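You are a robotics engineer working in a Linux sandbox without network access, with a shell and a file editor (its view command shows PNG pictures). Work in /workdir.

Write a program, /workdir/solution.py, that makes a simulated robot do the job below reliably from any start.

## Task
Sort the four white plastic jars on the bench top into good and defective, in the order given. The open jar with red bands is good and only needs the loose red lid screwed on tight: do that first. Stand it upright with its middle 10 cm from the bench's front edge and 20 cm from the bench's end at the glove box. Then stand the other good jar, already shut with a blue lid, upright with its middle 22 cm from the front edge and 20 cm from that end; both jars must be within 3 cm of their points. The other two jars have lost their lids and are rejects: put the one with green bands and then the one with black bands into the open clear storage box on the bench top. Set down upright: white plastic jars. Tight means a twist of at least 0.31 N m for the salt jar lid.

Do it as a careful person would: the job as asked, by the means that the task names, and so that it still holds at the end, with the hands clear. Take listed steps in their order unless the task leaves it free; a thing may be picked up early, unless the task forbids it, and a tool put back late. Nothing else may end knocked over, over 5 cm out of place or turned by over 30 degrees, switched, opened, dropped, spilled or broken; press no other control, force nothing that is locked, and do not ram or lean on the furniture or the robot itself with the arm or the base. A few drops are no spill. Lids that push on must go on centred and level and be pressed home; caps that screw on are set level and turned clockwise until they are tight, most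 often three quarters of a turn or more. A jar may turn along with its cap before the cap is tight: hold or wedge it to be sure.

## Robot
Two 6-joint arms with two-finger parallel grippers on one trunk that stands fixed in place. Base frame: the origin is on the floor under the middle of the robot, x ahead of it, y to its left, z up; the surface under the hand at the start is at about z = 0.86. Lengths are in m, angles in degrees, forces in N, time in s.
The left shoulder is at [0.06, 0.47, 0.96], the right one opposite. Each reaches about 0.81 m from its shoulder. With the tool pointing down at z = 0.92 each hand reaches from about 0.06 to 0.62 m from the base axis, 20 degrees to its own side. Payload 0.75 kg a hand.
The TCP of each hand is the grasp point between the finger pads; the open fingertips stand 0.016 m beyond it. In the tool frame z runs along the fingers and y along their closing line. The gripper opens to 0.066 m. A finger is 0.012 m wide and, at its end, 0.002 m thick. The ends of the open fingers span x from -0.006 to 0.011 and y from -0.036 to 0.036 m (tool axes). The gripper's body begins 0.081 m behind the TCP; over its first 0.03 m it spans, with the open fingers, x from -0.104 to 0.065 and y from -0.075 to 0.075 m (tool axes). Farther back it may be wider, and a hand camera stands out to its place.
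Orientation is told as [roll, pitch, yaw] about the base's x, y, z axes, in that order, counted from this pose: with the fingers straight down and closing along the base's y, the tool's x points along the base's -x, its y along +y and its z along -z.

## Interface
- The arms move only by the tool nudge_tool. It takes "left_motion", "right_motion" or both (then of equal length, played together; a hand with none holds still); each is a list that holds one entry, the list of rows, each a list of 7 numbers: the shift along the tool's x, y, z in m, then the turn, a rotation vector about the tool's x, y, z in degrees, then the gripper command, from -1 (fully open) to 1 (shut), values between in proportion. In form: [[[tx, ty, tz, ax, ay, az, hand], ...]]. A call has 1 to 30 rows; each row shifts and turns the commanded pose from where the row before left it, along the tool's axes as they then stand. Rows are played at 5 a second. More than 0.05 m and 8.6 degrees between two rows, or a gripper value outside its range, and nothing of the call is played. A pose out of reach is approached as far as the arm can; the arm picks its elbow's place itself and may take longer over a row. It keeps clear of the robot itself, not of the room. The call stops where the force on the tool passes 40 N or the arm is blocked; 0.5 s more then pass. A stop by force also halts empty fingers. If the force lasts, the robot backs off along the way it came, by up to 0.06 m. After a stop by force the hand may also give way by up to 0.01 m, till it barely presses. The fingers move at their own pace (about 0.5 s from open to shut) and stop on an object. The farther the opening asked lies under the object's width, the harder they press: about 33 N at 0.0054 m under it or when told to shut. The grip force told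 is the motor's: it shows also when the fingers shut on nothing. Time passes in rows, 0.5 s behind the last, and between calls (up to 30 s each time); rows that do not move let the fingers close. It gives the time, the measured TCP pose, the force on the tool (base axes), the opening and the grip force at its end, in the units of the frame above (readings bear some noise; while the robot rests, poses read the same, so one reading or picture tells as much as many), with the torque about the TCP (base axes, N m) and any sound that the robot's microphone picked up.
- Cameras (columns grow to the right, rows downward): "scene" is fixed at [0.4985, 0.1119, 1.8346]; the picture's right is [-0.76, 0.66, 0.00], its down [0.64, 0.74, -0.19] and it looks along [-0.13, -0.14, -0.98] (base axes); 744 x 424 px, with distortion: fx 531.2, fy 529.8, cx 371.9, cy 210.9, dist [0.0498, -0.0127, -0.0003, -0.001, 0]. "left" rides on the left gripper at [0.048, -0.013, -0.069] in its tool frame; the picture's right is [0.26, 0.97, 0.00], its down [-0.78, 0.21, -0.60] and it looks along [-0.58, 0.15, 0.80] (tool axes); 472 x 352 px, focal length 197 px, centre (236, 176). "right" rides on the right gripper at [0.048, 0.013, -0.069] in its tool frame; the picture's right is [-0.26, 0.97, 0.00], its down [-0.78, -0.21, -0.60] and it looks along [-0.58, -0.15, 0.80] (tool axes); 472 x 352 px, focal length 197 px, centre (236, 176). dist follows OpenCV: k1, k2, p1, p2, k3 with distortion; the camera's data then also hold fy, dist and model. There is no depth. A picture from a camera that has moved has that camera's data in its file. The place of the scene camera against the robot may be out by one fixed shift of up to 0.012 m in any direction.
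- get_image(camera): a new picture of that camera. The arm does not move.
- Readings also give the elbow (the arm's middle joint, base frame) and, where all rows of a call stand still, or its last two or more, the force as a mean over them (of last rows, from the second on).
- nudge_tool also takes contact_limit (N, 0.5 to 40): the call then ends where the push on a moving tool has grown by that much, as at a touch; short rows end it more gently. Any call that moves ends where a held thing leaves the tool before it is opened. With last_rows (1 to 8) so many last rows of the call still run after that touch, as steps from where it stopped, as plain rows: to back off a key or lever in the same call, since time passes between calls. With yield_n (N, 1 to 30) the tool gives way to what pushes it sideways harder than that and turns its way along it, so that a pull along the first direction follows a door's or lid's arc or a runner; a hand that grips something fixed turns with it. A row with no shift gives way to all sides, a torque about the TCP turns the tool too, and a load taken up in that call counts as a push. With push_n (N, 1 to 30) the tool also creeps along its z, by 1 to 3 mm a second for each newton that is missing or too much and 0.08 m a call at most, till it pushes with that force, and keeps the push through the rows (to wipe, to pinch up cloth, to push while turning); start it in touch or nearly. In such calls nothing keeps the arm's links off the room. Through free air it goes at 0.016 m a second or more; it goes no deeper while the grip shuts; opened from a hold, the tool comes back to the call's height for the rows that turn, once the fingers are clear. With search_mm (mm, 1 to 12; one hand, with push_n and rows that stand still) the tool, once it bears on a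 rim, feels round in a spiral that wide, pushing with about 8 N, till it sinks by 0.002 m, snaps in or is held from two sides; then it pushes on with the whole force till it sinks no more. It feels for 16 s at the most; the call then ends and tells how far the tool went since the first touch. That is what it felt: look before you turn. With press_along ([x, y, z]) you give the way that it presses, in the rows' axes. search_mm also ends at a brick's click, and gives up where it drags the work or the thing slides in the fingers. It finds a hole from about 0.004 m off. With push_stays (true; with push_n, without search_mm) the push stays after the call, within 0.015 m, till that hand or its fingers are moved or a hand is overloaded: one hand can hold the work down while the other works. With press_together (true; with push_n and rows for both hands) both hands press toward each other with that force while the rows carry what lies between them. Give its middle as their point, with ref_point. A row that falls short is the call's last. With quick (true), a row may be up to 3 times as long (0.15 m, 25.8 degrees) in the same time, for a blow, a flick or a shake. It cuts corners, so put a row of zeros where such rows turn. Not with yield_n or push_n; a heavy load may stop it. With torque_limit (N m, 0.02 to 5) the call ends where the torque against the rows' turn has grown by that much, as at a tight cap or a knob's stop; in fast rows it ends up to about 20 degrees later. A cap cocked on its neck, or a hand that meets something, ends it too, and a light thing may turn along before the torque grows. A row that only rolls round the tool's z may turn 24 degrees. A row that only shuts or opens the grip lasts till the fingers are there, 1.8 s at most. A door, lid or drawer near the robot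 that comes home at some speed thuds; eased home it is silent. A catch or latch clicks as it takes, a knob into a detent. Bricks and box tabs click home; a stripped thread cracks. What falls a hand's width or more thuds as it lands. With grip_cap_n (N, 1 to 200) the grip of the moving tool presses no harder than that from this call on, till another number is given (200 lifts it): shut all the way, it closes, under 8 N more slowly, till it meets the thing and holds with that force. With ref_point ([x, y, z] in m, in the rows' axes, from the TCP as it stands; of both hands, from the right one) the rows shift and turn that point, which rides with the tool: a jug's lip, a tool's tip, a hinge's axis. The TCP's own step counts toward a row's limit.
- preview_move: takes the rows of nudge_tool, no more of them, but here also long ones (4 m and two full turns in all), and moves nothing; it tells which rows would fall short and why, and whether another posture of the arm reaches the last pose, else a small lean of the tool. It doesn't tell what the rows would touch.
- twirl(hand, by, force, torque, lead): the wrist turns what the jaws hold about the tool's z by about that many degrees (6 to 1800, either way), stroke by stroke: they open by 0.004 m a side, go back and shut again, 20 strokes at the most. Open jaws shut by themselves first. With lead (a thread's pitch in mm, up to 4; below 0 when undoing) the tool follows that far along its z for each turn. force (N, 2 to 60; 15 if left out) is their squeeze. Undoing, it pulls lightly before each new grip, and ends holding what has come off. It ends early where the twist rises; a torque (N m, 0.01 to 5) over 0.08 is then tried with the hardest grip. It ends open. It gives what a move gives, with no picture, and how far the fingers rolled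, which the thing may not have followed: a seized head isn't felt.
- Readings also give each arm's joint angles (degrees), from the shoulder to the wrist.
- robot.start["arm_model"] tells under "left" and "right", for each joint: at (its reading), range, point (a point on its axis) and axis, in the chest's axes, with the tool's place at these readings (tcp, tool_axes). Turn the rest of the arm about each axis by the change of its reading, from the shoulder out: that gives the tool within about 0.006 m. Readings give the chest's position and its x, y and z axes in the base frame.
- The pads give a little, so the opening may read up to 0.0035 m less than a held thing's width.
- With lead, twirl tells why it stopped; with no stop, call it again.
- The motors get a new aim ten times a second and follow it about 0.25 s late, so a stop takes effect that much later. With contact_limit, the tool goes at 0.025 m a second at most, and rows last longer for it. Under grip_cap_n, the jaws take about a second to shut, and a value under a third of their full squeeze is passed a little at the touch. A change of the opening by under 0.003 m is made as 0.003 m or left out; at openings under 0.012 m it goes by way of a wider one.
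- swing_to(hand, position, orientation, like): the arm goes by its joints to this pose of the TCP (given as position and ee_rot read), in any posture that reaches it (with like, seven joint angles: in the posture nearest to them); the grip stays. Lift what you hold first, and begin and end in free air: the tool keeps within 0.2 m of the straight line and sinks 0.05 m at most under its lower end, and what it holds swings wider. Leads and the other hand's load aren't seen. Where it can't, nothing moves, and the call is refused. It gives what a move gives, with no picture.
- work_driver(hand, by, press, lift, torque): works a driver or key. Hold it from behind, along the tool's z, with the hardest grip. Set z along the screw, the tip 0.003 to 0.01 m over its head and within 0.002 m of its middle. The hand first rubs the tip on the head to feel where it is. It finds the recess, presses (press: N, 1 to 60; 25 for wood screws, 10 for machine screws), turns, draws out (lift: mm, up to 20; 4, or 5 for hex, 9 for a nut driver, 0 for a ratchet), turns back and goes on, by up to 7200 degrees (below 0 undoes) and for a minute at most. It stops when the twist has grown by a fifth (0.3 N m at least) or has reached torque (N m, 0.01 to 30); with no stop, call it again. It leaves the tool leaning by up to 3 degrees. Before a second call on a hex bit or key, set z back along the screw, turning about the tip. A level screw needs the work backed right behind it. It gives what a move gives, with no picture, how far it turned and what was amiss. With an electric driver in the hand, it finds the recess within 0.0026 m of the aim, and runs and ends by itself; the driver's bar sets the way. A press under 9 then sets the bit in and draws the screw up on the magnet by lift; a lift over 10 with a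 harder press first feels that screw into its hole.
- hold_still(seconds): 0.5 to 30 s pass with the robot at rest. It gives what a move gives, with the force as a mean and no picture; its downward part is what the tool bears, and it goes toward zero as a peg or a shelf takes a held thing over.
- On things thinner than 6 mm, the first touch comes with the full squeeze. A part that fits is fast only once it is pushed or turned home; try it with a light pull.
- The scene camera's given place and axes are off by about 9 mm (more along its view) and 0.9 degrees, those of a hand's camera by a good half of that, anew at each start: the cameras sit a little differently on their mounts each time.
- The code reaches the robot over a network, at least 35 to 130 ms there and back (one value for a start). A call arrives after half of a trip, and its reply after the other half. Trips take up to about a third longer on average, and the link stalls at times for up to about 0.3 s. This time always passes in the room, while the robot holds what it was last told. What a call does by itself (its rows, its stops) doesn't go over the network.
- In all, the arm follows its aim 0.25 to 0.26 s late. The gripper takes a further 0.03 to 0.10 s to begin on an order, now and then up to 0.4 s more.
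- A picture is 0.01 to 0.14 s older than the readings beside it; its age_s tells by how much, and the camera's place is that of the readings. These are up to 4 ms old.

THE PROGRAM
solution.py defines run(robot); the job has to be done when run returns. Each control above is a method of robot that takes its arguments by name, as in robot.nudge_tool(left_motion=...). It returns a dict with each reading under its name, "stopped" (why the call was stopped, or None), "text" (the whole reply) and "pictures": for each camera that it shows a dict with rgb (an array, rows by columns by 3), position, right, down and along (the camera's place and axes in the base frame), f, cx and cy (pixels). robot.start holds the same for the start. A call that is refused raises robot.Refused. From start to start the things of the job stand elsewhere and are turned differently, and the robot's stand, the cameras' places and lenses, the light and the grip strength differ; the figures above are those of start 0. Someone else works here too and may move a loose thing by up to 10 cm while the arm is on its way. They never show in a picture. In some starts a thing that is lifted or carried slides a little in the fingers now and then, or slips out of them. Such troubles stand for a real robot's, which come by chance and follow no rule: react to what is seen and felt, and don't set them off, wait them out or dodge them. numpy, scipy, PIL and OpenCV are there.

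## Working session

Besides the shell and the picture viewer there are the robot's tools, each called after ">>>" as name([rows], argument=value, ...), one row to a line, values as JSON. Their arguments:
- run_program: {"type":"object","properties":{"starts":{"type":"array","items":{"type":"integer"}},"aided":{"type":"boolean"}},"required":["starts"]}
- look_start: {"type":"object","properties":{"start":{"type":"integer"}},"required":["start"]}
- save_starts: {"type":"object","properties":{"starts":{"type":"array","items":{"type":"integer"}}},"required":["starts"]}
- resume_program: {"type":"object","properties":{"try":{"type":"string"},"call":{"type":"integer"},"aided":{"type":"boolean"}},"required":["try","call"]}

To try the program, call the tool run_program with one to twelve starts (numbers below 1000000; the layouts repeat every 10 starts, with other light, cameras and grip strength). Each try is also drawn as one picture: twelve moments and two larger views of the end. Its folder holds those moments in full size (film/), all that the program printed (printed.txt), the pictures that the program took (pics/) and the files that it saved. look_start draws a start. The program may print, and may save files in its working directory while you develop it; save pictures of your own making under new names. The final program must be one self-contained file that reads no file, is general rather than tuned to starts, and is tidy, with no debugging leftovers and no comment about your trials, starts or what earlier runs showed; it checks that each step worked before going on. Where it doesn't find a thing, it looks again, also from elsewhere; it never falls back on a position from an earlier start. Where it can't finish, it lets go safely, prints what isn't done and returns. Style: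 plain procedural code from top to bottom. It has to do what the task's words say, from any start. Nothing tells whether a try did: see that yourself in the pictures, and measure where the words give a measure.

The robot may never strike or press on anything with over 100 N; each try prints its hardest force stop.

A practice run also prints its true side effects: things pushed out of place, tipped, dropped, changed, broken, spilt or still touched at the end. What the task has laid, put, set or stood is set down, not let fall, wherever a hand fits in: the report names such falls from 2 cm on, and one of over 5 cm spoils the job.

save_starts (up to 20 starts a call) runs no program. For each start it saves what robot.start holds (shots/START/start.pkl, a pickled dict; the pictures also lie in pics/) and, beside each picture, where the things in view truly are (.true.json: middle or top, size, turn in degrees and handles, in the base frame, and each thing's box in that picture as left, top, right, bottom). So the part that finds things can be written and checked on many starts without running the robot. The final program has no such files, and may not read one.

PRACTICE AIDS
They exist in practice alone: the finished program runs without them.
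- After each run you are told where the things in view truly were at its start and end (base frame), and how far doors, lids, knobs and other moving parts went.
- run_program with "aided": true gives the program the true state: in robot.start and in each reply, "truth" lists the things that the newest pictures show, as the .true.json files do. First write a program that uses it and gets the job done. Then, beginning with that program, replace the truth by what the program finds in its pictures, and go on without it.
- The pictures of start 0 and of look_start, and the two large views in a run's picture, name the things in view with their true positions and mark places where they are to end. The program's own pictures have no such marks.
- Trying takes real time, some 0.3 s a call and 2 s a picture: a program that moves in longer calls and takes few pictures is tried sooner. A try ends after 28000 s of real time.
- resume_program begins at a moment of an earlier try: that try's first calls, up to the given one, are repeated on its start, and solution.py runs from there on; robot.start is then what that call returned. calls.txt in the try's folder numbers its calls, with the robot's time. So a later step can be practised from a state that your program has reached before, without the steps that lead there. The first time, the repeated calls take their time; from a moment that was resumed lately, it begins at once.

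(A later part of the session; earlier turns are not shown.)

>>> run_program(starts=[620,621,622,623,624,625,626,627,628,629])

```text
start 620: the program ran to its end; ended at 470 s after 427 calls; force stops 0; side effects: none; picture: runs/060_start620/film.png
truly, at the start (base frame, m): salt jar middle [0.401, 0.108, 0.906], turned 127.0 degrees; front strip of the bench top [0.42, -0.6, 0.86], turned -90.0 degrees; alumina jar middle [0.581, 0.082, 0.906], turned -171.0 degrees; zirconia jar middle [0.599, -0.058, 0.906], turned -111.0 degrees; top storage box middle [0.454, -0.302, 0.911], turned 176.0 degrees; carbon black jar middle [0.427, -0.072, 0.906], turned 33.0 degrees; salt jar lid middle [0.375, 0.01, 0.868], turned -90.0 degrees; alumina jar lid middle [0.581, 0.082, 0.948], turned -171.0 degrees; argon refill valve middle [0.683, 0.247, 1.025], turned to -0.0 degrees (shut 0.0, open 90.0); airlock door clamp middle [0.693, 0.095, 1.1], turned to -0.0 degrees (shut 0.0, open 90.0)
truly, at the end (base frame, m): salt jar middle [0.384, 0.245, 0.906], turned 128.0 degrees; front strip of the bench top [0.42, -0.6, 0.86], turned -90.0 degrees; alumina jar middle [0.504, 0.247, 0.906], turned -121.0 degrees; zirconia jar middle [0.471, -0.26, 0.91], turned 175.0 degrees; top storage box middle [0.454, -0.302, 0.911], turned 176.0 degrees; carbon black jar middle [0.453, -0.346, 0.91], turned 0.0 degrees; salt jar lid middle [0.384, 0.245, 0.949], turned 10.0 degrees; alumina jar lid middle [0.504, 0.247, 0.948], turned -121.0 degrees
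truly, parts that move: argon refill valve turns from 0 (shut) to 90 (open) degrees: -0 at the start, -0 to -0 on the way, -0 at the end; airlock door clamp turns from 0 (shut) to 90 (open) degrees: -0 at the start, -0 to -0 on the way, -0 at the end; box lamp button slides from 0 (shut) to 2 (open) mm: -0 at the start, -0 to -0 on the way, -0 at the end; vacuum valve turns from 0 (shut) to 90 (open) degrees: -0 at the start, -0 to -0 on the way, -0 at the end; vacuum pump button slides from 0 (shut) to 2 (open) mm: -0 at the start, -0 to -0 on the way, -0 at the end; airlock door turns from 0 (shut) to 100 (open) degrees: 0 at the start, 0 to 0 on the way, 0 at the end; balance left door slides from 0 (shut) to 150 (open) mm: 0 at the start, 0 to 0 on the way, 0 at the end; balance tare button slides from 0 (shut) to 2 (open) mm: -0 at the start, -0 to -0 on the way, -0 at the end
Trouble: the jar with black bands has been moved.
Done.

start 621: the program ran to its end; ended at 369 s after 335 calls; force stops 0; side effects: none; picture: runs/060_start621/film.png
truly, at the start (base frame, m): salt jar middle [0.316, 0.092, 0.906], turned -176.0 degrees; front strip of the bench top [0.37, -0.5, 0.86], turned -90.0 degrees; alumina jar middle [0.515, 0.073, 0.906], turned -114.0 degrees; zirconia jar middle [0.513, -0.062, 0.906], turned -71.0 degrees; top storage box middle [0.342, -0.296, 0.911], turned 24.0 degrees; carbon black jar middle [0.355, -0.083, 0.906], turned -105.0 degrees; salt jar lid middle [0.29, 0.0, 0.868], turned -90.0 degrees; alumina jar lid middle [0.515, 0.073, 0.948], turned -114.0 degrees; airlock door clamp middle [0.643, 0.195, 1.1], turned to -0.0 degrees (shut 0.0, open 90.0); sponge middle [0.56, 0.18, 0.876]; argon refill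 valve middle [0.633, 0.347, 1.025], turned to -0.0 degrees (shut 0.0, open 90.0); marker pen middle [0.55, 0.34, 0.869], turned -82.0 degrees
truly, at the end (base frame, m): salt jar middle [0.329, 0.345, 0.906], turned 179.0 degrees; front strip of the bench top [0.37, -0.5, 0.86], turned -90.0 degrees; alumina jar middle [0.449, 0.347, 0.906], turned -114.0 degrees; zirconia jar middle [0.337, -0.249, 0.91], turned -71.0 degrees; top storage box middle [0.342, -0.296, 0.911], turned 24.0 degrees; carbon black jar middle [0.36, -0.336, 0.91], turned -104.0 degrees; salt jar lid middle [0.329, 0.345, 0.949], turned 3.0 degrees; alumina jar lid middle [0.449, 0.347, 0.948], turned -114.0 degrees
truly, parts that move: airlock door clamp turns from 0 (shut) to 90 (open) degrees: -0 at the start, -0 to -0 on the way, -0 at the end; argon refill valve turns from 0 (shut) to 90 (open) degrees: -0 at the start, -0 to -0 on the way, -0 at the end; box lamp button slides from 0 (shut) to 2 (open) mm: -0 at the start, -0 to -0 on the way, -0 at the end; vacuum valve turns from 0 (shut) to 90 (open) degrees: -0 at the start, -0 to -0 on the way, -0 at the end; vacuum pump button slides from 0 (shut) to 2 (open) mm: -0 at the start, -0 to -0 on the way, -0 at the end; balance tare button slides from 0 (shut) to 2 (open) mm: -0 at the start, -0 to -0 on the way, -0 at the end; airlock door turns from 0 (shut) to 100 (open) degrees: 0 at the start, 0 to 0 on the way, 0 at the end
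Done.

start 622: the program ran to its end; ended at 600 s after 606 calls; force stops 0; side effects: none; picture: runs/060_start622/film.png
truly, at the start (base frame, m): salt jar middle [0.38, 0.015, 0.906], turned -90.0 degrees; front strip of the bench top [0.42, -0.6, 0.86], turned -90.0 degrees; alumina jar middle [0.552, -0.022, 0.906], turned 55.0 degrees; zirconia jar middle [0.538, -0.147, 0.906], turned -94.0 degrees; top storage box middle [0.412, -0.4, 0.911], turned 9.0 degrees; carbon black jar middle [0.396, -0.16, 0.906], turned 6.0 degrees; salt jar lid middle [0.34, -0.065, 0.868], turned -90.0 degrees; alumina jar lid middle [0.552, -0.022, 0.948], turned 55.0 degrees; airlock door clamp middle [0.693, 0.095, 1.1], turned to -0.0 degrees (shut 0.0, open 90.0); sponge middle [0.61, 0.115, 0.876]
truly, at the end (base frame, m): salt jar middle [0.381, 0.247, 0.906], turned -92.0 degrees; front strip of the bench top [0.42, -0.6, 0.86], turned -90.0 degrees; alumina jar middle [0.502, 0.245, 0.906], turned 35.0 degrees; zirconia jar middle [0.424, -0.353, 0.91], turned -94.0 degrees; top storage box middle [0.412, -0.4, 0.911], turned 9.0 degrees; carbon black jar middle [0.406, -0.446, 0.91], turned 8.0 degrees; salt jar lid middle [0.381, 0.247, 0.949], turned 57.0 degrees; alumina jar lid middle [0.502, 0.245, 0.948], turned 35.0 degrees
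truly, parts that move: airlock door clamp turns from 0 (shut) to 90 (open) degrees: -0 at the start, -0 to -0 on the way, -0 at the end; argon refill valve turns from 0 (shut) to 90 (open) degrees: -0 at the start, -0 to -0 on the way, -0 at the end; vacuum valve turns from 0 (shut) to 90 (open) degrees: -0 at the start, -0 to -0 on the way, -0 at the end; vacuum pump button slides from 0 (shut) to 2 (open) mm: -0 at the start, -0 to -0 on the way, -0 at the end; box lamp button slides from 0 (shut) to 2 (open) mm: -0 at the start, -0 to -0 on the way, -0 at the end; airlock door turns from 0 (shut) to 100 (open) degrees: 0 at the start, 0 to 0 on the way, 0 at the end; balance tare button slides from 0 (shut) to 2 (open) mm: -0 at the start, -0 to -0 on the way, -0 at the end; balance left door slides from 0 (shut) to 150 (open) mm: 0 at the start, 0 to 0 on the way, 0 at the end
Done.

start 623: the program ran to its end; ended at 746 s after 614 calls; force stops 0; side effects: none; picture: runs/060_start623/film.png
truly, at the start (base frame, m): salt jar middle [0.385, 0.126, 0.906], turned 118.0 degrees; front strip of the bench top [0.42, -0.55, 0.86], turned -90.0 degrees; alumina jar middle [0.541, 0.096, 0.906], turned -33.0 degrees; zirconia jar middle [0.537, -0.053, 0.906], turned -177.0 degrees; top storage box middle [0.396, -0.299, 0.911], turned 109.0 degrees; carbon black jar middle [0.382, -0.084, 0.906], turned -130.0 degrees; salt jar lid middle [0.34, 0.027, 0.868], turned -90.0 degrees; alumina jar lid middle [0.541, 0.096, 0.948], turned -33.0 degrees; airlock door clamp middle [0.693, 0.145, 1.1], turned to -0.0 degrees (shut 0.0, open 90.0); teaspoon middle [0.59, -0.42, 0.867], turned -86.0 degrees; sponge middle [0.61, 0.207, 0.876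]; argon refill valve middle [0.683, 0.297, 1.025], turned to -0.0 degrees (shut 0.0, open 90.0); marker pen middle [0.6, 0.367, 0.869], turned -82.0 degrees
truly, at the end (base frame, m): salt jar middle [0.38, 0.292, 0.906], turned 120.0 degrees; alumina jar middle [0.503, 0.297, 0.906], turned -33.0 degrees; zirconia jar middle [0.433, -0.271, 0.91], turned -135.0 degrees; top storage box middle [0.396, -0.299, 0.911], turned 109.0 degrees; carbon black jar middle [0.354, -0.312, 0.91], turned -130.0 degrees; salt jar lid middle [0.38, 0.292, 0.949], turned 12.0 degrees; alumina jar lid middle [0.503, 0.297, 0.948], turned -33.0 degrees
truly, parts that move: airlock door clamp turns from 0 (shut) to 90 (open) degrees: -0 at the start, -0 to -0 on the way, -0 at the end; argon refill valve turns from 0 (shut) to 90 (open) degrees: -0 at the start, -0 to -0 on the way, -0 at the end; box lamp button slides from 0 (shut) to 2 (open) mm: -0 at the start, -0 to -0 on the way, -0 at the end; vacuum valve turns from 0 (shut) to 90 (open) degrees: -0 at the start, -0 to -0 on the way, -0 at the end; vacuum pump button slides from 0 (shut) to 2 (open) mm: -0 at the start, -0 to -0 on the way, -0 at the end; airlock door turns from 0 (shut) to 100 (open) degrees: 0 at the start, 0 to 0 on the way, 0 at the end; balance tare button slides from 0 (shut) to 2 (open) mm: -0 at the start, -0 to -0 on the way, -0 at the end; balance left door slides from 0 (shut) to 150 (open) mm: 0 at the start, 0 to 0 on the way, 0 at the end
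The jar with green bands has slipped out of the fingers.
Lost sight of the jar with green bands.
The jar with green bands lies on its side.
Lost sight of the jar with green bands.
The jar with green bands lies on its side.
Done.

start 624: the program ran to its end; ended at 367 s after 331 calls; force stops 0; side effects: none; picture: runs/060_start624/film.png
truly, at the start (base frame, m): salt jar middle [0.348, 0.051, 0.906], turned -4.0 degrees; front strip of the bench top [0.37, -0.6, 0.86], turned -90.0 degrees; alumina jar middle [0.513, 0.028, 0.906], turned -12.0 degrees; zirconia jar middle [0.498, -0.108, 0.906], turned -78.0 degrees; top storage box middle [0.333, -0.363, 0.911], turned -144.0 degrees; carbon black jar middle [0.35, -0.146, 0.906], turned -90.0 degrees; salt jar lid middle [0.29, -0.046, 0.868], turned -90.0 degrees; alumina jar lid middle [0.513, 0.028, 0.948], turned -12.0 degrees; airlock door clamp middle [0.643, 0.095, 1.1], turned to -0.0 degrees (shut 0.0, open 90.0); sponge middle [0.56, 0.134, 0.876]; argon refill valve middle [0.633, 0.247, 1.025], turned to -0.0 degrees (shut 0.0, open 90.0); marker pen middle [0.55, 0.294, 0.869], turned -82.0 degrees
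truly, at the end (base frame, m): salt jar middle [0.334, 0.248, 0.906], turned -4.0 degrees; front strip of the bench top [0.37, -0.6, 0.86], turned -90.0 degrees; alumina jar middle [0.452, 0.248, 0.906], turned 38.0 degrees; zirconia jar middle [0.376, -0.392, 0.91], turned -77.0 degrees; top storage box middle [0.333, -0.363, 0.911], turned -144.0 degrees; carbon black jar middle [0.284, -0.337, 0.91], turned -91.0 degrees; salt jar lid middle [0.334, 0.248, 0.949], turned 9.0 degrees; alumina jar lid middle [0.452, 0.248, 0.948], turned 38.0 degrees
truly, parts that move: airlock door clamp turns from 0 (shut) to 90 (open) degrees: -0 at the start, -0 to -0 on the way, -0 at the end; argon refill valve turns from 0 (shut) to 90 (open) degrees: -0 at the start, -0 to -0 on the way, -0 at the end; box lamp button slides from 0 (shut) to 2 (open) mm: -0 at the start, -0 to -0 on the way, -0 at the end; vacuum valve turns from 0 (shut) to 90 (open) degrees: -0 at the start, -0 to -0 on the way, -0 at the end; vacuum pump button slides from 0 (shut) to 2 (open) mm: -0 at the start, -0 to -0 on the way, -0 at the end; airlock door turns from 0 (shut) to 100 (open) degrees: 0 at the start, 0 to 0 on the way, 0 at the end; balance left door slides from 0 (shut) to 150 (open) mm: 0 at the start, 0 to 0 on the way, 0 at the end; balance tare button slides from 0 (shut) to 2 (open) mm: -0 at the start, -0 to -0 on the way, -0 at the end
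Done.

start 625: the program ran to its end; ended at 372 s after 345 calls; force stops 0; side effects: none; picture: runs/060_start625/film.png
truly, at the start (base frame, m): salt jar middle [0.395, 0.095, 0.906], turned 139.0 degrees; front strip of the bench top [0.37, -0.6, 0.86], turned -90.0 degrees; alumina jar middle [0.575, 0.072, 0.906], turned -127.0 degrees; zirconia jar middle [0.576, -0.071, 0.906], turned -153.0 degrees; top storage box middle [0.377, -0.314, 0.911], turned -24.0 degrees; carbon black jar middle [0.399, -0.092, 0.906], turned 127.0 degrees; salt jar lid middle [0.348, 0.01, 0.868], turned -90.0 degrees; alumina jar lid middle [0.575, 0.072, 0.948], turned -127.0 degrees; argon refill valve middle [0.633, 0.247, 1.025], turned to -0.0 degrees (shut 0.0, open 90.0); airlock door clamp middle [0.643, 0.095, 1.1], turned to -0.0 degrees (shut 0.0, open 90.0); vacuum valve middle [0.633, 0.382, 1.025], turned to -0.0 degrees (shut 0.0, open 90.0); sponge middle [0.618, 0.19, 0.876]; box lamp button middle [0.657, 0.247, 0.925], slid to -0.0 (shut 0.0, open 0.002); marker pen middle [0.608, 0.35, 0.869], turned -82.0 degrees
truly, at the end (base frame, m): salt jar middle [0.332, 0.245, 0.906], turned 138.0 degrees; front strip of the bench top [0.37, -0.6, 0.86], turned -90.0 degrees; alumina jar middle [0.45, 0.248, 0.906], turned -65.0 degrees; zirconia jar middle [0.364, -0.356, 0.91], turned 168.0 degrees; top storage box middle [0.377, -0.314, 0.911], turned -24.0 degrees; carbon black jar middle [0.396, -0.273, 0.91], turned 107.0 degrees; salt jar lid middle [0.332, 0.245, 0.949], turned 9.0 degrees; alumina jar lid middle [0.45, 0.248, 0.948], turned -65.0 degrees
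truly, parts that move: argon refill valve turns from 0 (shut) to 90 (open) degrees: -0 at the start, -0 to -0 on the way, -0 at the end; airlock door clamp turns from 0 (shut) to 90 (open) degrees: -0 at the start, -0 to -0 on the way, -0 at the end; vacuum valve turns from 0 (shut) to 90 (open) degrees: -0 at the start, -0 to -0 on the way, -0 at the end; box lamp button slides from 0 (shut) to 2 (open) mm: -0 at the start, -0 to -0 on the way, -0 at the end; vacuum pump button slides from 0 (shut) to 2 (open) mm: -0 at the start, -0 to -0 on the way, -0 at the end; airlock door turns from 0 (shut) to 100 (open) degrees: 0 at the start, 0 to 0 on the way, 0 at the end; balance left door slides from 0 (shut) to 150 (open) mm: 0 at the start, 0 to 0 on the way, 0 at the end; balance tare button slides from 0 (shut) to 2 (open) mm: -0 at the start, -0 to -0 on the way, -0 at the end
Done.

start 626: the program ran to its end; ended at 479 s after 462 calls; force stops 0; side effects: none; picture: runs/060_start626/film.png
truly, at the start (base frame, m): salt jar middle [0.465, -0.029, 0.906], turned 161.0 degrees; front strip of the bench top [0.52, -0.6, 0.86], turned -90.0 degrees; alumina jar middle [0.654, -0.064, 0.906], turned 149.0 degrees; zirconia jar middle [0.683, -0.2, 0.906], turned -48.0 degrees; top storage box middle [0.501, -0.414, 0.911], turned -53.0 degrees; carbon black jar middle [0.49, -0.224, 0.906], turned -174.0 degrees; salt jar lid middle [0.44, -0.117, 0.868], turned -90.0 degrees; near right rubber glove sleeve middle [0.274, 0.879, 1.167], turned to 0.0 degrees (shut 0.0, open 10.0); alumina jar lid middle [0.654, -0.064, 0.948], turned 149.0 degrees
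truly, at the end (base frame, m): salt jar middle [0.477, 0.249, 0.906], turned 162.0 degrees; front strip of the bench top [0.52, -0.6, 0.86], turned -90.0 degrees; alumina jar middle [0.596, 0.25, 0.906], turned 159.0 degrees; zirconia jar middle [0.552, -0.357, 0.91], turned -8.0 degrees; top storage box middle [0.501, -0.414, 0.911], turned -53.0 degrees; carbon black jar middle [0.475, -0.454, 0.91], turned 177.0 degrees; salt jar lid middle [0.477, 0.249, 0.949], turned 19.0 degrees
truly, parts that move: near right rubber glove sleeve turns from 0 (shut) to 10 (open) degrees: 0 at the start, 0 to 0 on the way, 0 at the end; airlock door clamp turns from 0 (shut) to 90 (open) degrees: -0 at the start, -0 to -0 on the way, -0 at the end; argon refill valve turns from 0 (shut) to 90 (open) degrees: -0 at the start, -0 to -0 on the way, -0 at the end; box lamp button slides from 0 (shut) to 2 (open) mm: -0 at the start, -0 to -0 on the way, -0 at the end; vacuum pump button slides from 0 (shut) to 2 (open) mm: -0 at the start, -0 to -0 on the way, -0 at the end; vacuum valve turns from 0 (shut) to 90 (open) degrees: -0 at the start, -0 to -0 on the way, -0 at the end; airlock door turns from 0 (shut) to 100 (open) degrees: 0 at the start, 0 to 0 on the way, 0 at the end; balance tare button slides from 0 (shut) to 2 (open) mm: -0 at the start, -0 to -0 on the way, -0 at the end
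Done.

start 627: the program ran to its end; ended at 474 s after 456 calls; force stops 0; side effects: none; picture: runs/060_start627/film.png
truly, at the start (base frame, m): salt jar middle [0.431, 0.19, 0.906], turned 25.0 degrees; front strip of the bench top [0.37, -0.5, 0.86], turned -90.0 degrees; alumina jar middle [0.609, 0.154, 0.906], turned -14.0 degrees; zirconia jar middle [0.584, 0.044, 0.906], turned -127.0 degrees; top storage box middle [0.428, -0.154, 0.911], turned 80.0 degrees; carbon black jar middle [0.441, 0.022, 0.906], turned 106.0 degrees; salt jar lid middle [0.385, 0.11, 0.868], turned -90.0 degrees; airlock door clamp middle [0.643, 0.195, 1.1], turned to -0.0 degrees (shut 0.0, open 90.0); teaspoon middle [0.54, -0.37, 0.867], turned -86.0 degrees; alumina jar lid middle [0.609, 0.154, 0.948], turned -14.0 degrees; argon refill valve middle [0.633, 0.347, 1.025], turned to -0.0 degrees (shut 0.0, open 90.0); balance tare button middle [0.652, -0.4, 0.917], slid to -0.0 (shut 0.0, open 0.002)
truly, at the end (base frame, m): salt jar middle [0.33, 0.35, 0.906], turned 24.0 degrees; front strip of the bench top [0.37, -0.5, 0.86], turned -90.0 degrees; alumina jar middle [0.451, 0.346, 0.906], turned 66.0 degrees; zirconia jar middle [0.478, -0.146, 0.91], turned -115.0 degrees; top storage box middle [0.428, -0.154, 0.911], turned 80.0 degrees; carbon black jar middle [0.385, -0.146, 0.91], turned 136.0 degrees; salt jar lid middle [0.33, 0.35, 0.949], turned 9.0 degrees; alumina jar lid middle [0.451, 0.346, 0.948], turned 66.0 degrees
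truly, parts that move: airlock door clamp turns from 0 (shut) to 90 (open) degrees: -0 at the start, -0 to -0 on the way, -0 at the end; argon refill valve turns from 0 (shut) to 90 (open) degrees: -0 at the start, -0 to -0 on the way, -0 at the end; balance tare button slides from 0 (shut) to 2 (open) mm: -0 at the start, -0 to -0 on the way, -0 at the end; box lamp button slides from 0 (shut) to 2 (open) mm: -0 at the start, -0 to -0 on the way, -0 at the end; vacuum valve turns from 0 (shut) to 90 (open) degrees: -0 at the start, -0 to -0 on the way, -0 at the end; vacuum pump button slides from 0 (shut) to 2 (open) mm: -0 at the start, -0 to -0 on the way, -0 at the end; airlock door turns from 0 (shut) to 100 (open) degrees: 0 at the start, 0 to 0 on the way, 0 at the end; balance left door slides from 0 (shut) to 150 (open) mm: 0 at the start, 0 to 0 on the way, 0 at the end
Done.

start 628: the program ran to its end; ended at 422 s after 392 calls; force stops 0; side effects: none; picture: runs/060_start628/film.png
truly, at the start (base frame, m): salt jar middle [0.42, 0.195, 0.906], turned 80.0 degrees; front strip of the bench top [0.37, -0.5, 0.86], turned -90.0 degrees; alumina jar middle [0.592, 0.177, 0.906], turned 118.0 degrees; zirconia jar middle [0.625, 0.019, 0.906], turned -156.0 degrees; top storage box middle [0.355, -0.239, 0.911], turned -3.0 degrees; carbon black jar middle [0.443, 0.008, 0.906], turned -99.0 degrees; salt jar lid middle [0.376, 0.11, 0.868], turned -90.0 degrees; airlock door clamp middle [0.643, 0.195, 1.1], turned to -0.0 degrees (shut 0.0, open 90.0); argon refill valve middle [0.633, 0.347, 1.025], turned to -0.0 degrees (shut 0.0, open 90.0); alumina jar lid middle [0.592, 0.177, 0.948], turned 118.0 degrees; teaspoon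 middle [0.54, -0.37, 0.867], turned -86.0 degrees; vacuum valve middle [0.633, 0.482, 1.025], turned to -0.0 degrees (shut 0.0, open 90.0); box lamp button middle [0.657, 0.347, 0.925], slid to -0.0 (shut 0.0, open 0.002); sponge middle [0.646, 0.29, 0.877]; balance tare button middle [0.652, -0.4, 0.917], slid to -0.0 (shut 0.0, open 0.002)
truly, at the end (base frame, m): salt jar middle [0.331, 0.347, 0.906], turned 80.0 degrees; front strip of the bench top [0.37, -0.5, 0.86], turned -90.0 degrees; alumina jar middle [0.449, 0.348, 0.906], turned 167.0 degrees; zirconia jar middle [0.347, -0.192, 0.91], turned 175.0 degrees; top storage box middle [0.353, -0.239, 0.911], turned -3.0 degrees; carbon black jar middle [0.326, -0.282, 0.91], turned -148.0 degrees; salt jar lid middle [0.331, 0.347, 0.949], turned 9.0 degrees; alumina jar lid middle [0.449, 0.348, 0.948], turned 167.0 degrees
truly, parts that move: airlock door clamp turns from 0 (shut) to 90 (open) degrees: -0 at the start, -0 to -0 on the way, -0 at the end; argon refill valve turns from 0 (shut) to 90 (open) degrees: -0 at the start, -0 to -0 on the way, -0 at the end; vacuum valve turns from 0 (shut) to 90 (open) degrees: -0 at the start, -0 to -0 on the way, -0 at the end; box lamp button slides from 0 (shut) to 2 (open) mm: -0 at the start, -0 to -0 on the way, -0 at the end; balance tare button slides from 0 (shut) to 2 (open) mm: -0 at the start, -0 to -0 on the way, -0 at the end; vacuum pump button slides from 0 (shut) to 2 (open) mm: -0 at the start, -0 to -0 on the way, -0 at the end; airlock door turns from 0 (shut) to 100 (open) degrees: 0 at the start, 0 to 0 on the way, 0 at the end; balance left door slides from 0 (shut) to 150 (open) mm: 0 at the start, 0 to 0 on the way, 0 at the end
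Done.

start 629: the program ran to its end; ended at 384 s after 342 calls; force stops 0; side effects: none; picture: runs/060_start629/film.png
truly, at the start (base frame, m): salt jar middle [0.344, 0.125, 0.906], turned 82.0 degrees; front strip of the bench top [0.37, -0.5, 0.86], turned -90.0 degrees; alumina jar middle [0.522, 0.091, 0.906], turned -101.0 degrees; zirconia jar middle [0.519, -0.036, 0.906], turned 43.0 degrees; top storage box middle [0.367, -0.199, 0.911], turned -80.0 degrees; carbon black jar middle [0.35, -0.029, 0.906], turned -8.0 degrees; salt jar lid middle [0.29, 0.044, 0.868], turned -90.0 degrees; alumina jar lid middle [0.522, 0.091, 0.948], turned -101.0 degrees; airlock door clamp middle [0.643, 0.195, 1.1], turned to -0.0 degrees (shut 0.0, open 90.0); argon refill valve middle [0.633, 0.347, 1.025], turned to -0.0 degrees (shut 0.0, open 90.0); sponge middle [0.56, 0.224, 0.876]; marker pen middle [0.55, 0.384, 0.869], turned -82.0 degrees
truly, at the end (base frame, m): salt jar middle [0.329, 0.349, 0.906], turned 78.0 degrees; front strip of the bench top [0.37, -0.5, 0.86], turned -90.0 degrees; alumina jar middle [0.446, 0.349, 0.906], turned -71.0 degrees; zirconia jar middle [0.406, -0.178, 0.91], turned 72.0 degrees; top storage box middle [0.367, -0.199, 0.911], turned -80.0 degrees; carbon black jar middle [0.322, -0.208, 0.91], turned -8.0 degrees; salt jar lid middle [0.329, 0.349, 0.949], turned 8.0 degrees; alumina jar lid middle [0.446, 0.349, 0.948], turned -71.0 degrees
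truly, parts that move: airlock door clamp turns from 0 (shut) to 90 (open) degrees: -0 at the start, -0 to -0 on the way, -0 at the end; argon refill valve turns from 0 (shut) to 90 (open) degrees: -0 at the start, -0 to -0 on the way, -0 at the end; box lamp button slides from 0 (shut) to 2 (open) mm: -0 at the start, -0 to -0 on the way, -0 at the end; vacuum valve turns from 0 (shut) to 90 (open) degrees: -0 at the start, -0 to -0 on the way, -0 at the end; balance tare button slides from 0 (shut) to 2 (open) mm: -0 at the start, -0 to -0 on the way, -0 at the end; vacuum pump button slides from 0 (shut) to 2 (open) mm: -0 at the start, -0 to -0 on the way, -0 at the end; airlock door turns from 0 (shut) to 100 (open) degrees: 0 at the start, 0 to 0 on the way, 0 at the end
Done.
```

```bash
cd /workdir; cp solution.py tmp/solution_v060.py; python3 - <<'E'
import itertools
for s in (622,623):
    L=[l.split() for l in open(f'runs/060_start{s}/calls.txt') if l[0].isdigit()]
    out=[]
    for k,g in itertools.groupby(L,key=lambda l:l[3]):
        g=list(g); out.append('%s@%s:%s%s'%(g[0][0],g[0][1].split('.')[0],k[0],len(g) if len(g)>1 else ''))
    print(s,' '.join(o for o in out if not o.endswith((':h',':g'))) ); print()
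E
```

```text
622 1@1:s4 7@8:s2 11@12:s 14@15:s2 18@19:s2 22@23:s2 26@27:s4 32@33:s 35@36:s2 39@40:s2 43@44:s3 48@59:n3 53@63:n6 60@69:g3 63@72:n3 67@75:g3 70@76:n3 75@80:n8 85@92:s 88@94:n3 93@99:n6 100@105:g3 103@109:n3 107@112:g3 110@113:n77 188@180:g3 191@182:n3 195@185:g3 198@187:n81 280@258:g3 283@260:n3 287@263:g3 290@265:n25 317@292:s3 322@297:n4 328@303:n3 333@307:n3 336@311:s2 340@315:n6 348@322:n36 384@379:s2 386@382:n2 389@384:g2 391@387:s4 397@394:n3 402@399:n8 411@407:g3 414@411:n3 418@414:g3 421@415:n3 426@419:n8 436@431:s3 441@437:n2 445@440:n7 453@447:g3 456@451:n3 460@454:g3 463@455:n3 468@459:n8 478@470:s3 483@475:n3 488@480:n6 495@486:g3 498@491:n4 503@495:g3 506@496:n2 510@499:n8 520@510:s4 526@516:n2 530@520:n6 537@527:g3 540@533:n3 544@536:g3 547@539:n3 551@542:g2 553@543:n8 563@555:s2 567@559:n3 572@563:n5 578@570:g3 581@576:n3 585@579:g3 588@582:n2 592@585:n8 602@597:s2 605@599:g2

623 1@1:s3 6@8:s2 10@12:s 13@15:s2 17@19:s2 21@23:s2 25@29:s3 30@34:s 33@37:s2 37@41:s2 41@45:s3 46@58:n3 51@63:n5 57@68:g3 60@72:n3 64@75:g4 68@77:n70 139@142:g3 142@143:n3 146@146:g3 149@148:n15 166@168:s5 173@178:n4 179@183:n7 188@192:n4 192@196:s4 198@203:n5 205@209:n38 243@271:s3 246@275:n2 249@278:g2 251@280:s5 258@289:n3 263@294:n8 272@302:g3 275@307:n3 279@310:g3 282@311:n2 286@314:n8 296@327:s 299@330:n2 303@333:n6 310@340:g3 313@345:n3 317@348:g3 320@350:n3 325@354:n8 335@366:s4 341@373:n3 346@378:n9 356@388:g3 359@394:n3 362@399:s 365@402:s2 369@406:s 372@409:s2 376@413:s2 380@418:s2 384@423:s2 388@427:s 391@430:s 394@433:s3 398@462:g2 400@464:n6 407@470:g2 409@472:n5 415@486:n2 417@489:s2 421@494:s2 425@498:s 428@501:s2 432@505:s2 436@510:s2 440@514:s2 444@519:s 447@522:s2 451@526:s2 455@531:s3 460@564:n5 467@571:n15 484@607:s2 488@612:n4 494@617:n8 503@627:g3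 506@631:n3 510@634:g3 513@636:n2 517@639:n8 527@652:s4 533@658:n3 538@663:n8 547@672:g3 550@680:n3 554@683:g3 557@686:n3 562@690:n8 572@703:s 575@705:n3 580@710:n5 586@716:g3 589@722:n3 593@725:g3 596@728:n2 600@732:n8 610@743:s2 613@745:g2
```

View /workdir/runs/060_start622/film.png

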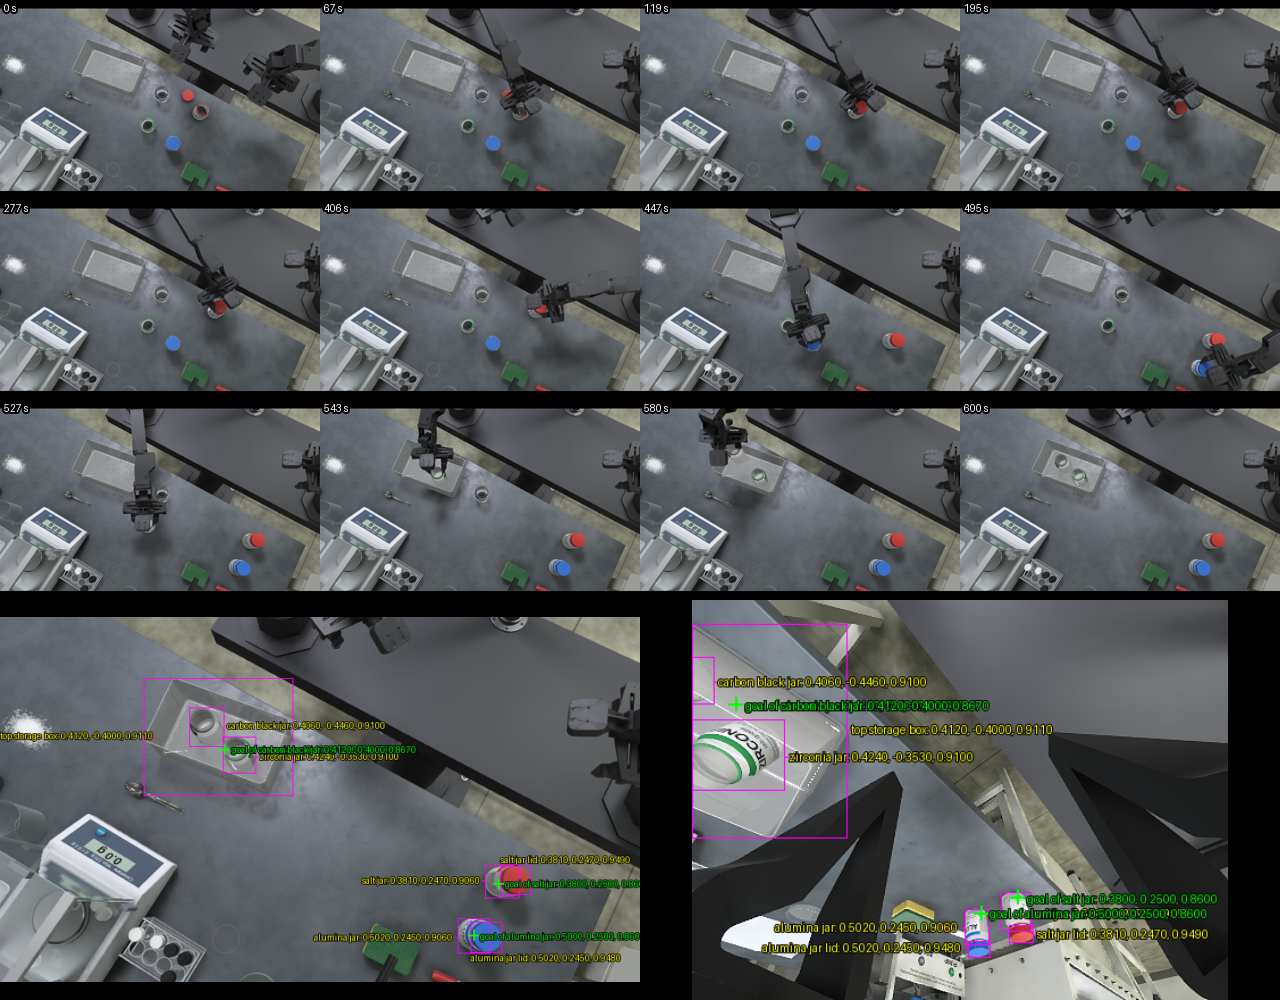

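View /workdir/runs/060_start623/film.png

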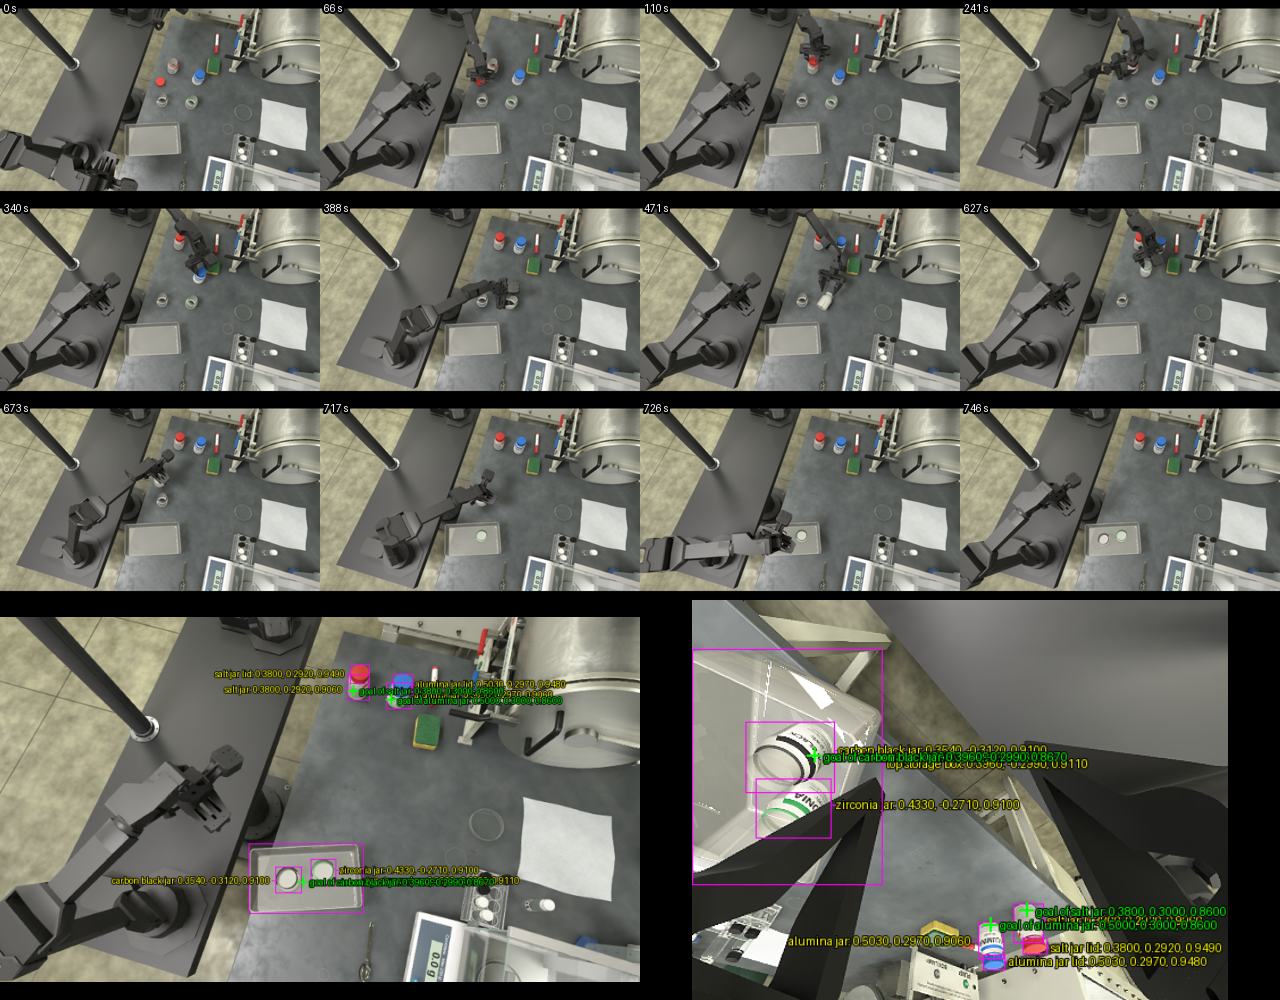

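```bash
cd /workdir && sed -n '377,384p' runs/060_start622/calls.txt; sed -n '408,416p' runs/060_start623/calls.txt; cat > solution.py <<'E'
def run(robot):
    r=robot.start
    for h in ("left","right"): print(h,[r[h+k] for k in ("_position","_ee_rot","_force","_ft_torque","_opening","_grasp_force")])
    print(r["stopped"], [l for l in r["text"].splitlines() if "sound" in l or "heard" in l])
    for cam in ("scene", "left"):
        t=robot.get_image(camera=cam).get("truth") or []
        print([(x["name"],x["centre"],x["yaw"],x["tilt"]) for x in t if x["name"] in ("zirconia jar","salt jar lid","salt jar")])
E
```

```text
377 372.3 s nudge_tool
378 373.1 s nudge_tool
379 373.9 s nudge_tool
380 374.6 s nudge_tool
381 375.4 s nudge_tool
382 376.8 s nudge_tool
383 378.4 s nudge_tool
384 379.6 s swing_to
408 471.0 s get_image
409 472.6 s nudge_tool
410 473.6 s nudge_tool
411 474.4 s nudge_tool
412 475.9 s nudge_tool
413 483.1 s nudge_tool
414 484.7 s hold_still
415 486.7 s nudge_tool
416 488.4 s nudge_tool
```

>>> resume_program(try="060_start622", call=381, aided=true)

```text
start 622: the program ran to its end; ended at 376 s after 2 calls; force stops 0; side effects: salt jar is still touched; salt jar/cap is still touched; picture: runs/061_start622/film.png
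truly, at the start (base frame, m): salt jar middle [0.38, 0.015, 0.906], turned -90.0 degrees; front strip of the bench top [0.42, -0.6, 0.86], turned -90.0 degrees; alumina jar middle [0.552, -0.022, 0.906], turned 55.0 degrees; zirconia jar middle [0.538, -0.147, 0.906], turned -94.0 degrees; top storage box middle [0.412, -0.4, 0.911], turned 9.0 degrees; carbon black jar middle [0.396, -0.16, 0.906], turned 6.0 degrees; salt jar lid middle [0.34, -0.065, 0.868], turned -90.0 degrees; alumina jar lid middle [0.552, -0.022, 0.948], turned 55.0 degrees; airlock door clamp middle [0.693, 0.095, 1.1], turned to -0.0 degrees (shut 0.0, open 90.0); sponge middle [0.61, 0.115, 0.876]
truly, at the end (base frame, m): salt jar middle [0.342, 0.065, 0.907], turned -91.0 degrees; front strip of the bench top [0.42, -0.6, 0.86], turned -90.0 degrees; alumina jar middle [0.552, -0.022, 0.906], turned 55.0 degrees; zirconia jar middle [0.538, -0.147, 0.906], turned -94.0 degrees; top storage box middle [0.412, -0.4, 0.911], turned 9.0 degrees; carbon black jar middle [0.396, -0.16, 0.906], turned 6.0 degrees; salt jar lid middle [0.341, 0.065, 0.949], turned 58.0 degrees; alumina jar lid middle [0.552, -0.022, 0.948], turned 55.0 degrees; sponge middle [0.61, 0.115, 0.876]; marker pen middle [0.6, 0.275, 0.869], turned -82.0 degrees; airlock door clamp middle [0.693, 0.095, 1.1], turned to -0.0 degrees (shut 0.0, open 90.0); box lamp button middle [0.707, 0.247, 0.925], slid to -0.0 (shut 0.0, open 0.002)
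truly, parts that move: airlock door clamp turns from 0 (shut) to 90 (open) degrees: -0 at the start, -0 to -0 on the way, -0 at the end; argon refill valve turns from 0 (shut) to 90 (open) degrees: -0 at the start, -0 to -0 on the way, -0 at the end; box lamp button slides from 0 (shut) to 2 (open) mm: -0 at the start, -0 to -0 on the way, -0 at the end; vacuum valve turns from 0 (shut) to 90 (open) degrees: -0 at the start, -0 to -0 on the way, -0 at the end; vacuum pump button slides from 0 (shut) to 2 (open) mm: -0 at the start, -0 to -0 on the way, -0 at the end
left [[0.3471, 0.0719, 0.9624], [2.4, -1.1, 12.5], [-1.6, 1.8, 0.7], [-0.06, 0.15, 0.55], 0.0493, 28.6]
right [[0.3302, 0.072, 0.9197], [-3.7, -76.7, 45.8], [-0.4, -1.5, -1.0], [0.0, -0.36, -0.58], 0.0575, 28.1]
None []
[('salt jar', [0.342, 0.065, 0.907], -91.0, 1), ('zirconia jar', [0.538, -0.147, 0.906], -94.0, 0), ('salt jar lid', [0.341, 0.065, 0.949], 58.0, 1)]
[('salt jar', [0.342, 0.065, 0.907], -91.0, 1), ('zirconia jar', [0.538, -0.147, 0.906], -94.0, 0), ('salt jar lid', [0.341, 0.065, 0.949], 58.0, 1)]
```

>>> resume_program(try="060_start623", call=413, aided=true)

```text
start 623: the program ran to its end; ended at 483 s after 2 calls; force stops 0; side effects: zirconia jar was let fall 5 cm into its place; picture: runs/062_start623/film.png
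truly, at the start (base frame, m): salt jar middle [0.385, 0.126, 0.906], turned 118.0 degrees; front strip of the bench top [0.42, -0.55, 0.86], turned -90.0 degrees; alumina jar middle [0.541, 0.096, 0.906], turned -33.0 degrees; zirconia jar middle [0.537, -0.053, 0.906], turned -177.0 degrees; top storage box middle [0.396, -0.299, 0.911], turned 109.0 degrees; carbon black jar middle [0.382, -0.084, 0.906], turned -130.0 degrees; salt jar lid middle [0.34, 0.027, 0.868], turned -90.0 degrees; alumina jar lid middle [0.541, 0.096, 0.948], turned -33.0 degrees; airlock door clamp middle [0.693, 0.145, 1.1], turned to -0.0 degrees (shut 0.0, open 90.0); teaspoon middle [0.59, -0.42, 0.867], turned -86.0 degrees; sponge middle [0.61, 0.207, 0.876]; argon refill valve middle [0.683, 0.297, 1.025], turned to -0.0 degrees (shut 0.0, open 90.0); marker pen middle [0.6, 0.367, 0.869], turned -82.0 degrees
truly, at the end (base frame, m): salt jar middle [0.38, 0.292, 0.906], turned 120.0 degrees; alumina jar middle [0.503, 0.297, 0.906], turned -33.0 degrees; zirconia jar middle [0.506, 0.026, 0.89], turned 147.0 degrees; top storage box middle [0.396, -0.299, 0.911], turned 109.0 degrees; carbon black jar middle [0.382, -0.084, 0.906], turned -130.0 degrees; sponge middle [0.61, 0.207, 0.876]; alumina jar lid middle [0.503, 0.297, 0.948], turned -33.0 degrees; salt jar lid middle [0.38, 0.292, 0.949], turned 12.0 degrees; airlock door clamp middle [0.693, 0.145, 1.1], turned to -0.0 degrees (shut 0.0, open 90.0); argon refill valve middle [0.683, 0.297, 1.025], turned to -0.0 degrees (shut 0.0, open 90.0); petri dish middle [0.82, -0.02, 0.867], turned -90.0 degrees; box lamp button middle [0.707, 0.297, 0.925], slid to -0.0 (shut 0.0, open 0.002); marker pen middle [0.6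, 0.367, 0.869], turned -82.0 degrees; vial cap middle [0.82, -0.17, 0.92], turned -104.0 degrees; vial middle [0.82, -0.17, 0.893], turned -104.0 degrees; vial cap middle [0.82, -0.201, 0.92], turned -96.0 degrees
truly, parts that move: airlock door clamp turns from 0 (shut) to 90 (open) degrees: -0 at the start, -0 to -0 on the way, -0 at the end; argon refill valve turns from 0 (shut) to 90 (open) degrees: -0 at the start, -0 to -0 on the way, -0 at the end; box lamp button slides from 0 (shut) to 2 (open) mm: -0 at the start, -0 to -0 on the way, -0 at the end; vacuum valve turns from 0 (shut) to 90 (open) degrees: -0 at the start, -0 to -0 on the way, -0 at the end; vacuum pump button slides from 0 (shut) to 2 (open) mm: -0 at the start, -0 to -0 on the way, -0 at the end; airlock door turns from 0 (shut) to 100 (open) degrees: 0 at the start, 0 to 0 on the way, 0 at the end; balance tare button slides from 0 (shut) to 2 (open) mm: -0 at the start, -0 to -0 on the way, -0 at the end
left [[0.4706, 0.0215, 0.9481], [-17.8, 0.4, 45.6], [0.1, -1.0, -0.5], [-0.07, -0.19, -0.01], 0.0162, 0.1]
right [[0.1708, -0.2327, 1.1066], [0.1, -0.1, 64.9], [0.1, -0.6, -1.6], [0.18, -0.05, 0.03], 0.0658, 0.0]
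stopped in row 27 (left hand): the held thing left the tool; the commanded pose is now the measured one []
[('salt jar', [0.38, 0.292, 0.906], 120.0, 0), ('zirconia jar', [0.506, 0.026, 0.89], 147.0, 90), ('salt jar lid', [0.38, 0.292, 0.949], 12.0, 0)]
[('salt jar', [0.38, 0.292, 0.906], 120.0, 0), ('zirconia jar', [0.506, 0.026, 0.89], 147.0, 90), ('salt jar lid', [0.38, 0.292, 0.949], 12.0, 0)]
```

```bash
cd /workdir && cat > solution.py <<'E'
import numpy as np
from scipy.spatial.transform import Rotation as R
def run(robot):
    r=robot.start; hand='left'
    def axes(e): return R.from_euler('xyz',e,degrees=True).as_matrix()@np.diag([-1.,1,-1])
    def show(r):
        t=[x for x in robot.get_image(camera='left').get('truth') or [] if x['name']=='zirconia jar']
        A=axes(r[hand+'_ee_rot']); p=np.array(r[hand+'_position'])
        print(r[hand+'_position'],r[hand+'_ee_rot'],r[hand+'_opening'],r[hand+'_grasp_force'],r['stopped'],[(x['centre'],x['tilt'],((np.array(x['centre'])-p)@A*1e3).round(1).tolist()) for x in t])
    show(r); A=axes(r[hand+'_ee_rot']); p=np.array(r[hand+'_position'])
    r=robot.nudge_tool(left_motion=[[(np.array([0,0,.008])@A).tolist()+[0,0,0,1]]*8]); show(r)
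    B=axes([-17.8,.4,45.6]); q=np.array([.4706,.0215,.956]); p=p+[0,0,.064]; w=R.from_matrix(B@A.T).as_rotvec()
    F=[R.from_rotvec(w*k/19).as_matrix()@A for k in range(31)]; rows=[]
    for k in range(30): rows.append(((q-p)/19@F[k]).tolist()+np.degrees(R.from_matrix(F[k].T@F[k+1]).as_rotvec()).tolist()+[1])
    for k in range(0,30,10): show(robot.nudge_tool(left_motion=[rows[k:k+10]]))
    show(robot.hold_still(seconds=3))
E
```

```text
(no output)
```

>>> resume_program(try="060_start623", call=412, aided=true)

```text
start 623: the program ran to its end; ended at 491 s after 11 calls; force stops 0; side effects: zirconia jar was let fall 2 cm into its place; picture: runs/063_start623/film.png
truly, at the start (base frame, m): salt jar middle [0.385, 0.126, 0.906], turned 118.0 degrees; front strip of the bench top [0.42, -0.55, 0.86], turned -90.0 degrees; alumina jar middle [0.541, 0.096, 0.906], turned -33.0 degrees; zirconia jar middle [0.537, -0.053, 0.906], turned -177.0 degrees; top storage box middle [0.396, -0.299, 0.911], turned 109.0 degrees; carbon black jar middle [0.382, -0.084, 0.906], turned -130.0 degrees; salt jar lid middle [0.34, 0.027, 0.868], turned -90.0 degrees; alumina jar lid middle [0.541, 0.096, 0.948], turned -33.0 degrees; airlock door clamp middle [0.693, 0.145, 1.1], turned to -0.0 degrees (shut 0.0, open 90.0); teaspoon middle [0.59, -0.42, 0.867], turned -86.0 degrees; sponge middle [0.61, 0.207, 0.876]; argon refill valve middle [0.683, 0.297, 1.025], turned to -0.0 degrees (shut 0.0, open 90.0); marker pen middle [0.6, 0.367, 0.869], turned -82.0 degrees
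truly, at the end (base frame, m): salt jar middle [0.38, 0.292, 0.906], turned 120.0 degrees; alumina jar middle [0.503, 0.297, 0.906], turned -33.0 degrees; zirconia jar middle [0.516, 0.016, 0.89], turned 155.0 degrees; top storage box middle [0.396, -0.299, 0.911], turned 109.0 degrees; carbon black jar middle [0.382, -0.084, 0.906], turned -130.0 degrees; sponge middle [0.61, 0.207, 0.876]; salt jar lid middle [0.38, 0.292, 0.949], turned 12.0 degrees; alumina jar lid middle [0.503, 0.297, 0.948], turned -33.0 degrees; airlock door clamp middle [0.693, 0.145, 1.1], turned to -0.0 degrees (shut 0.0, open 90.0); marker pen middle [0.6, 0.367, 0.869], turned -82.0 degrees; argon refill valve middle [0.683, 0.297, 1.025], turned to -0.0 degrees (shut 0.0, open 90.0); box lamp button middle [0.707, 0.297, 0.925], slid to -0.0 (shut 0.0, open 0.002); petri dish middle [0.82, -0.02, 0.867], turned -90.0 degrees; vial cap middle [0.82, -0.17, 0.92], turned -104.0 degrees; vial middle [0.82, -0.17, 0.893], turned -104.0 degrees; vial cap middle [0.82, -0.201, 0.92], turned -96.0 degrees
truly, parts that move: airlock door clamp turns from 0 (shut) to 90 (open) degrees: -0 at the start, -0 to -0 on the way, -0 at the end; argon refill valve turns from 0 (shut) to 90 (open) degrees: -0 at the start, -0 to -0 on the way, -0 at the end; box lamp button slides from 0 (shut) to 2 (open) mm: -0 at the start, -0 to -0 on the way, -0 at the end; vacuum valve turns from 0 (shut) to 90 (open) degrees: -0 at the start, -0 to -0 on the way, -0 at the end; vacuum pump button slides from 0 (shut) to 2 (open) mm: -0 at the start, -0 to -0 on the way, -0 at the end; airlock door turns from 0 (shut) to 100 (open) degrees: 0 at the start, 0 to 0 on the way, 0 at the end; balance tare button slides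 from 0 (shut) to 2 (open) mm: -0 at the start, -0 to -0 on the way, -0 at the end
[0.5096, -0.037, 0.8938] [-31.4, 37.1, 50.1] 0.0591 11.0 None [([0.507, -0.051, 0.89], 90, [7.6, -0.5, 12.6])]
[0.508, -0.0358, 0.9324] [-29.0, 37.1, 51.3] 0.0591 11.5 None [([0.505, -0.05, 0.928], 89, [7.7, -0.2, 13.1])]
[0.4915, -0.0062, 0.9407] [-23.5, 17.9, 49.1] 0.0591 11.4 None [([0.488, -0.018, 0.932], 69, [8.0, 0.0, 12.8])]
[0.4694, 0.0245, 0.9407] [-16.1, -1.2, 45.5] 0.0162 0.0 stopped in row 10 (left hand): the held thing left the tool; the commanded pose is now the measured one [([0.516, 0.016, 0.89], 90, [-25.5, -23.4, 60.1])]
[0.4512, 0.0549, 0.9257] [-6.1, -19.7, 38.6] 0.0 3.9 None [([0.516, 0.016, 0.89], 90, [-12.8, -65.9, 49.8])]
[0.4504, 0.0553, 0.9263] [-6.1, -19.8, 38.5] 0.0 3.7 None [([0.516, 0.016, 0.89], 90, [-13.0, -66.6, 50.6])]
```

```bash
cd /workdir && md5sum tmp/solution_v060.py && sed -i 's/+\[0,0,0,1\]\]\*8\])/+[0,0,0,1]]*8],grip_cap_n=200)/' solution.py && grep -n grip_cap solution.py
```

```text
b9ba7e9330cbe7c9baa6006b08823cec  tmp/solution_v060.py
11:    r=robot.nudge_tool(left_motion=[[(np.array([0,0,.008])@A).tolist()+[0,0,0,1]]*8],grip_cap_n=200); show(r)
```

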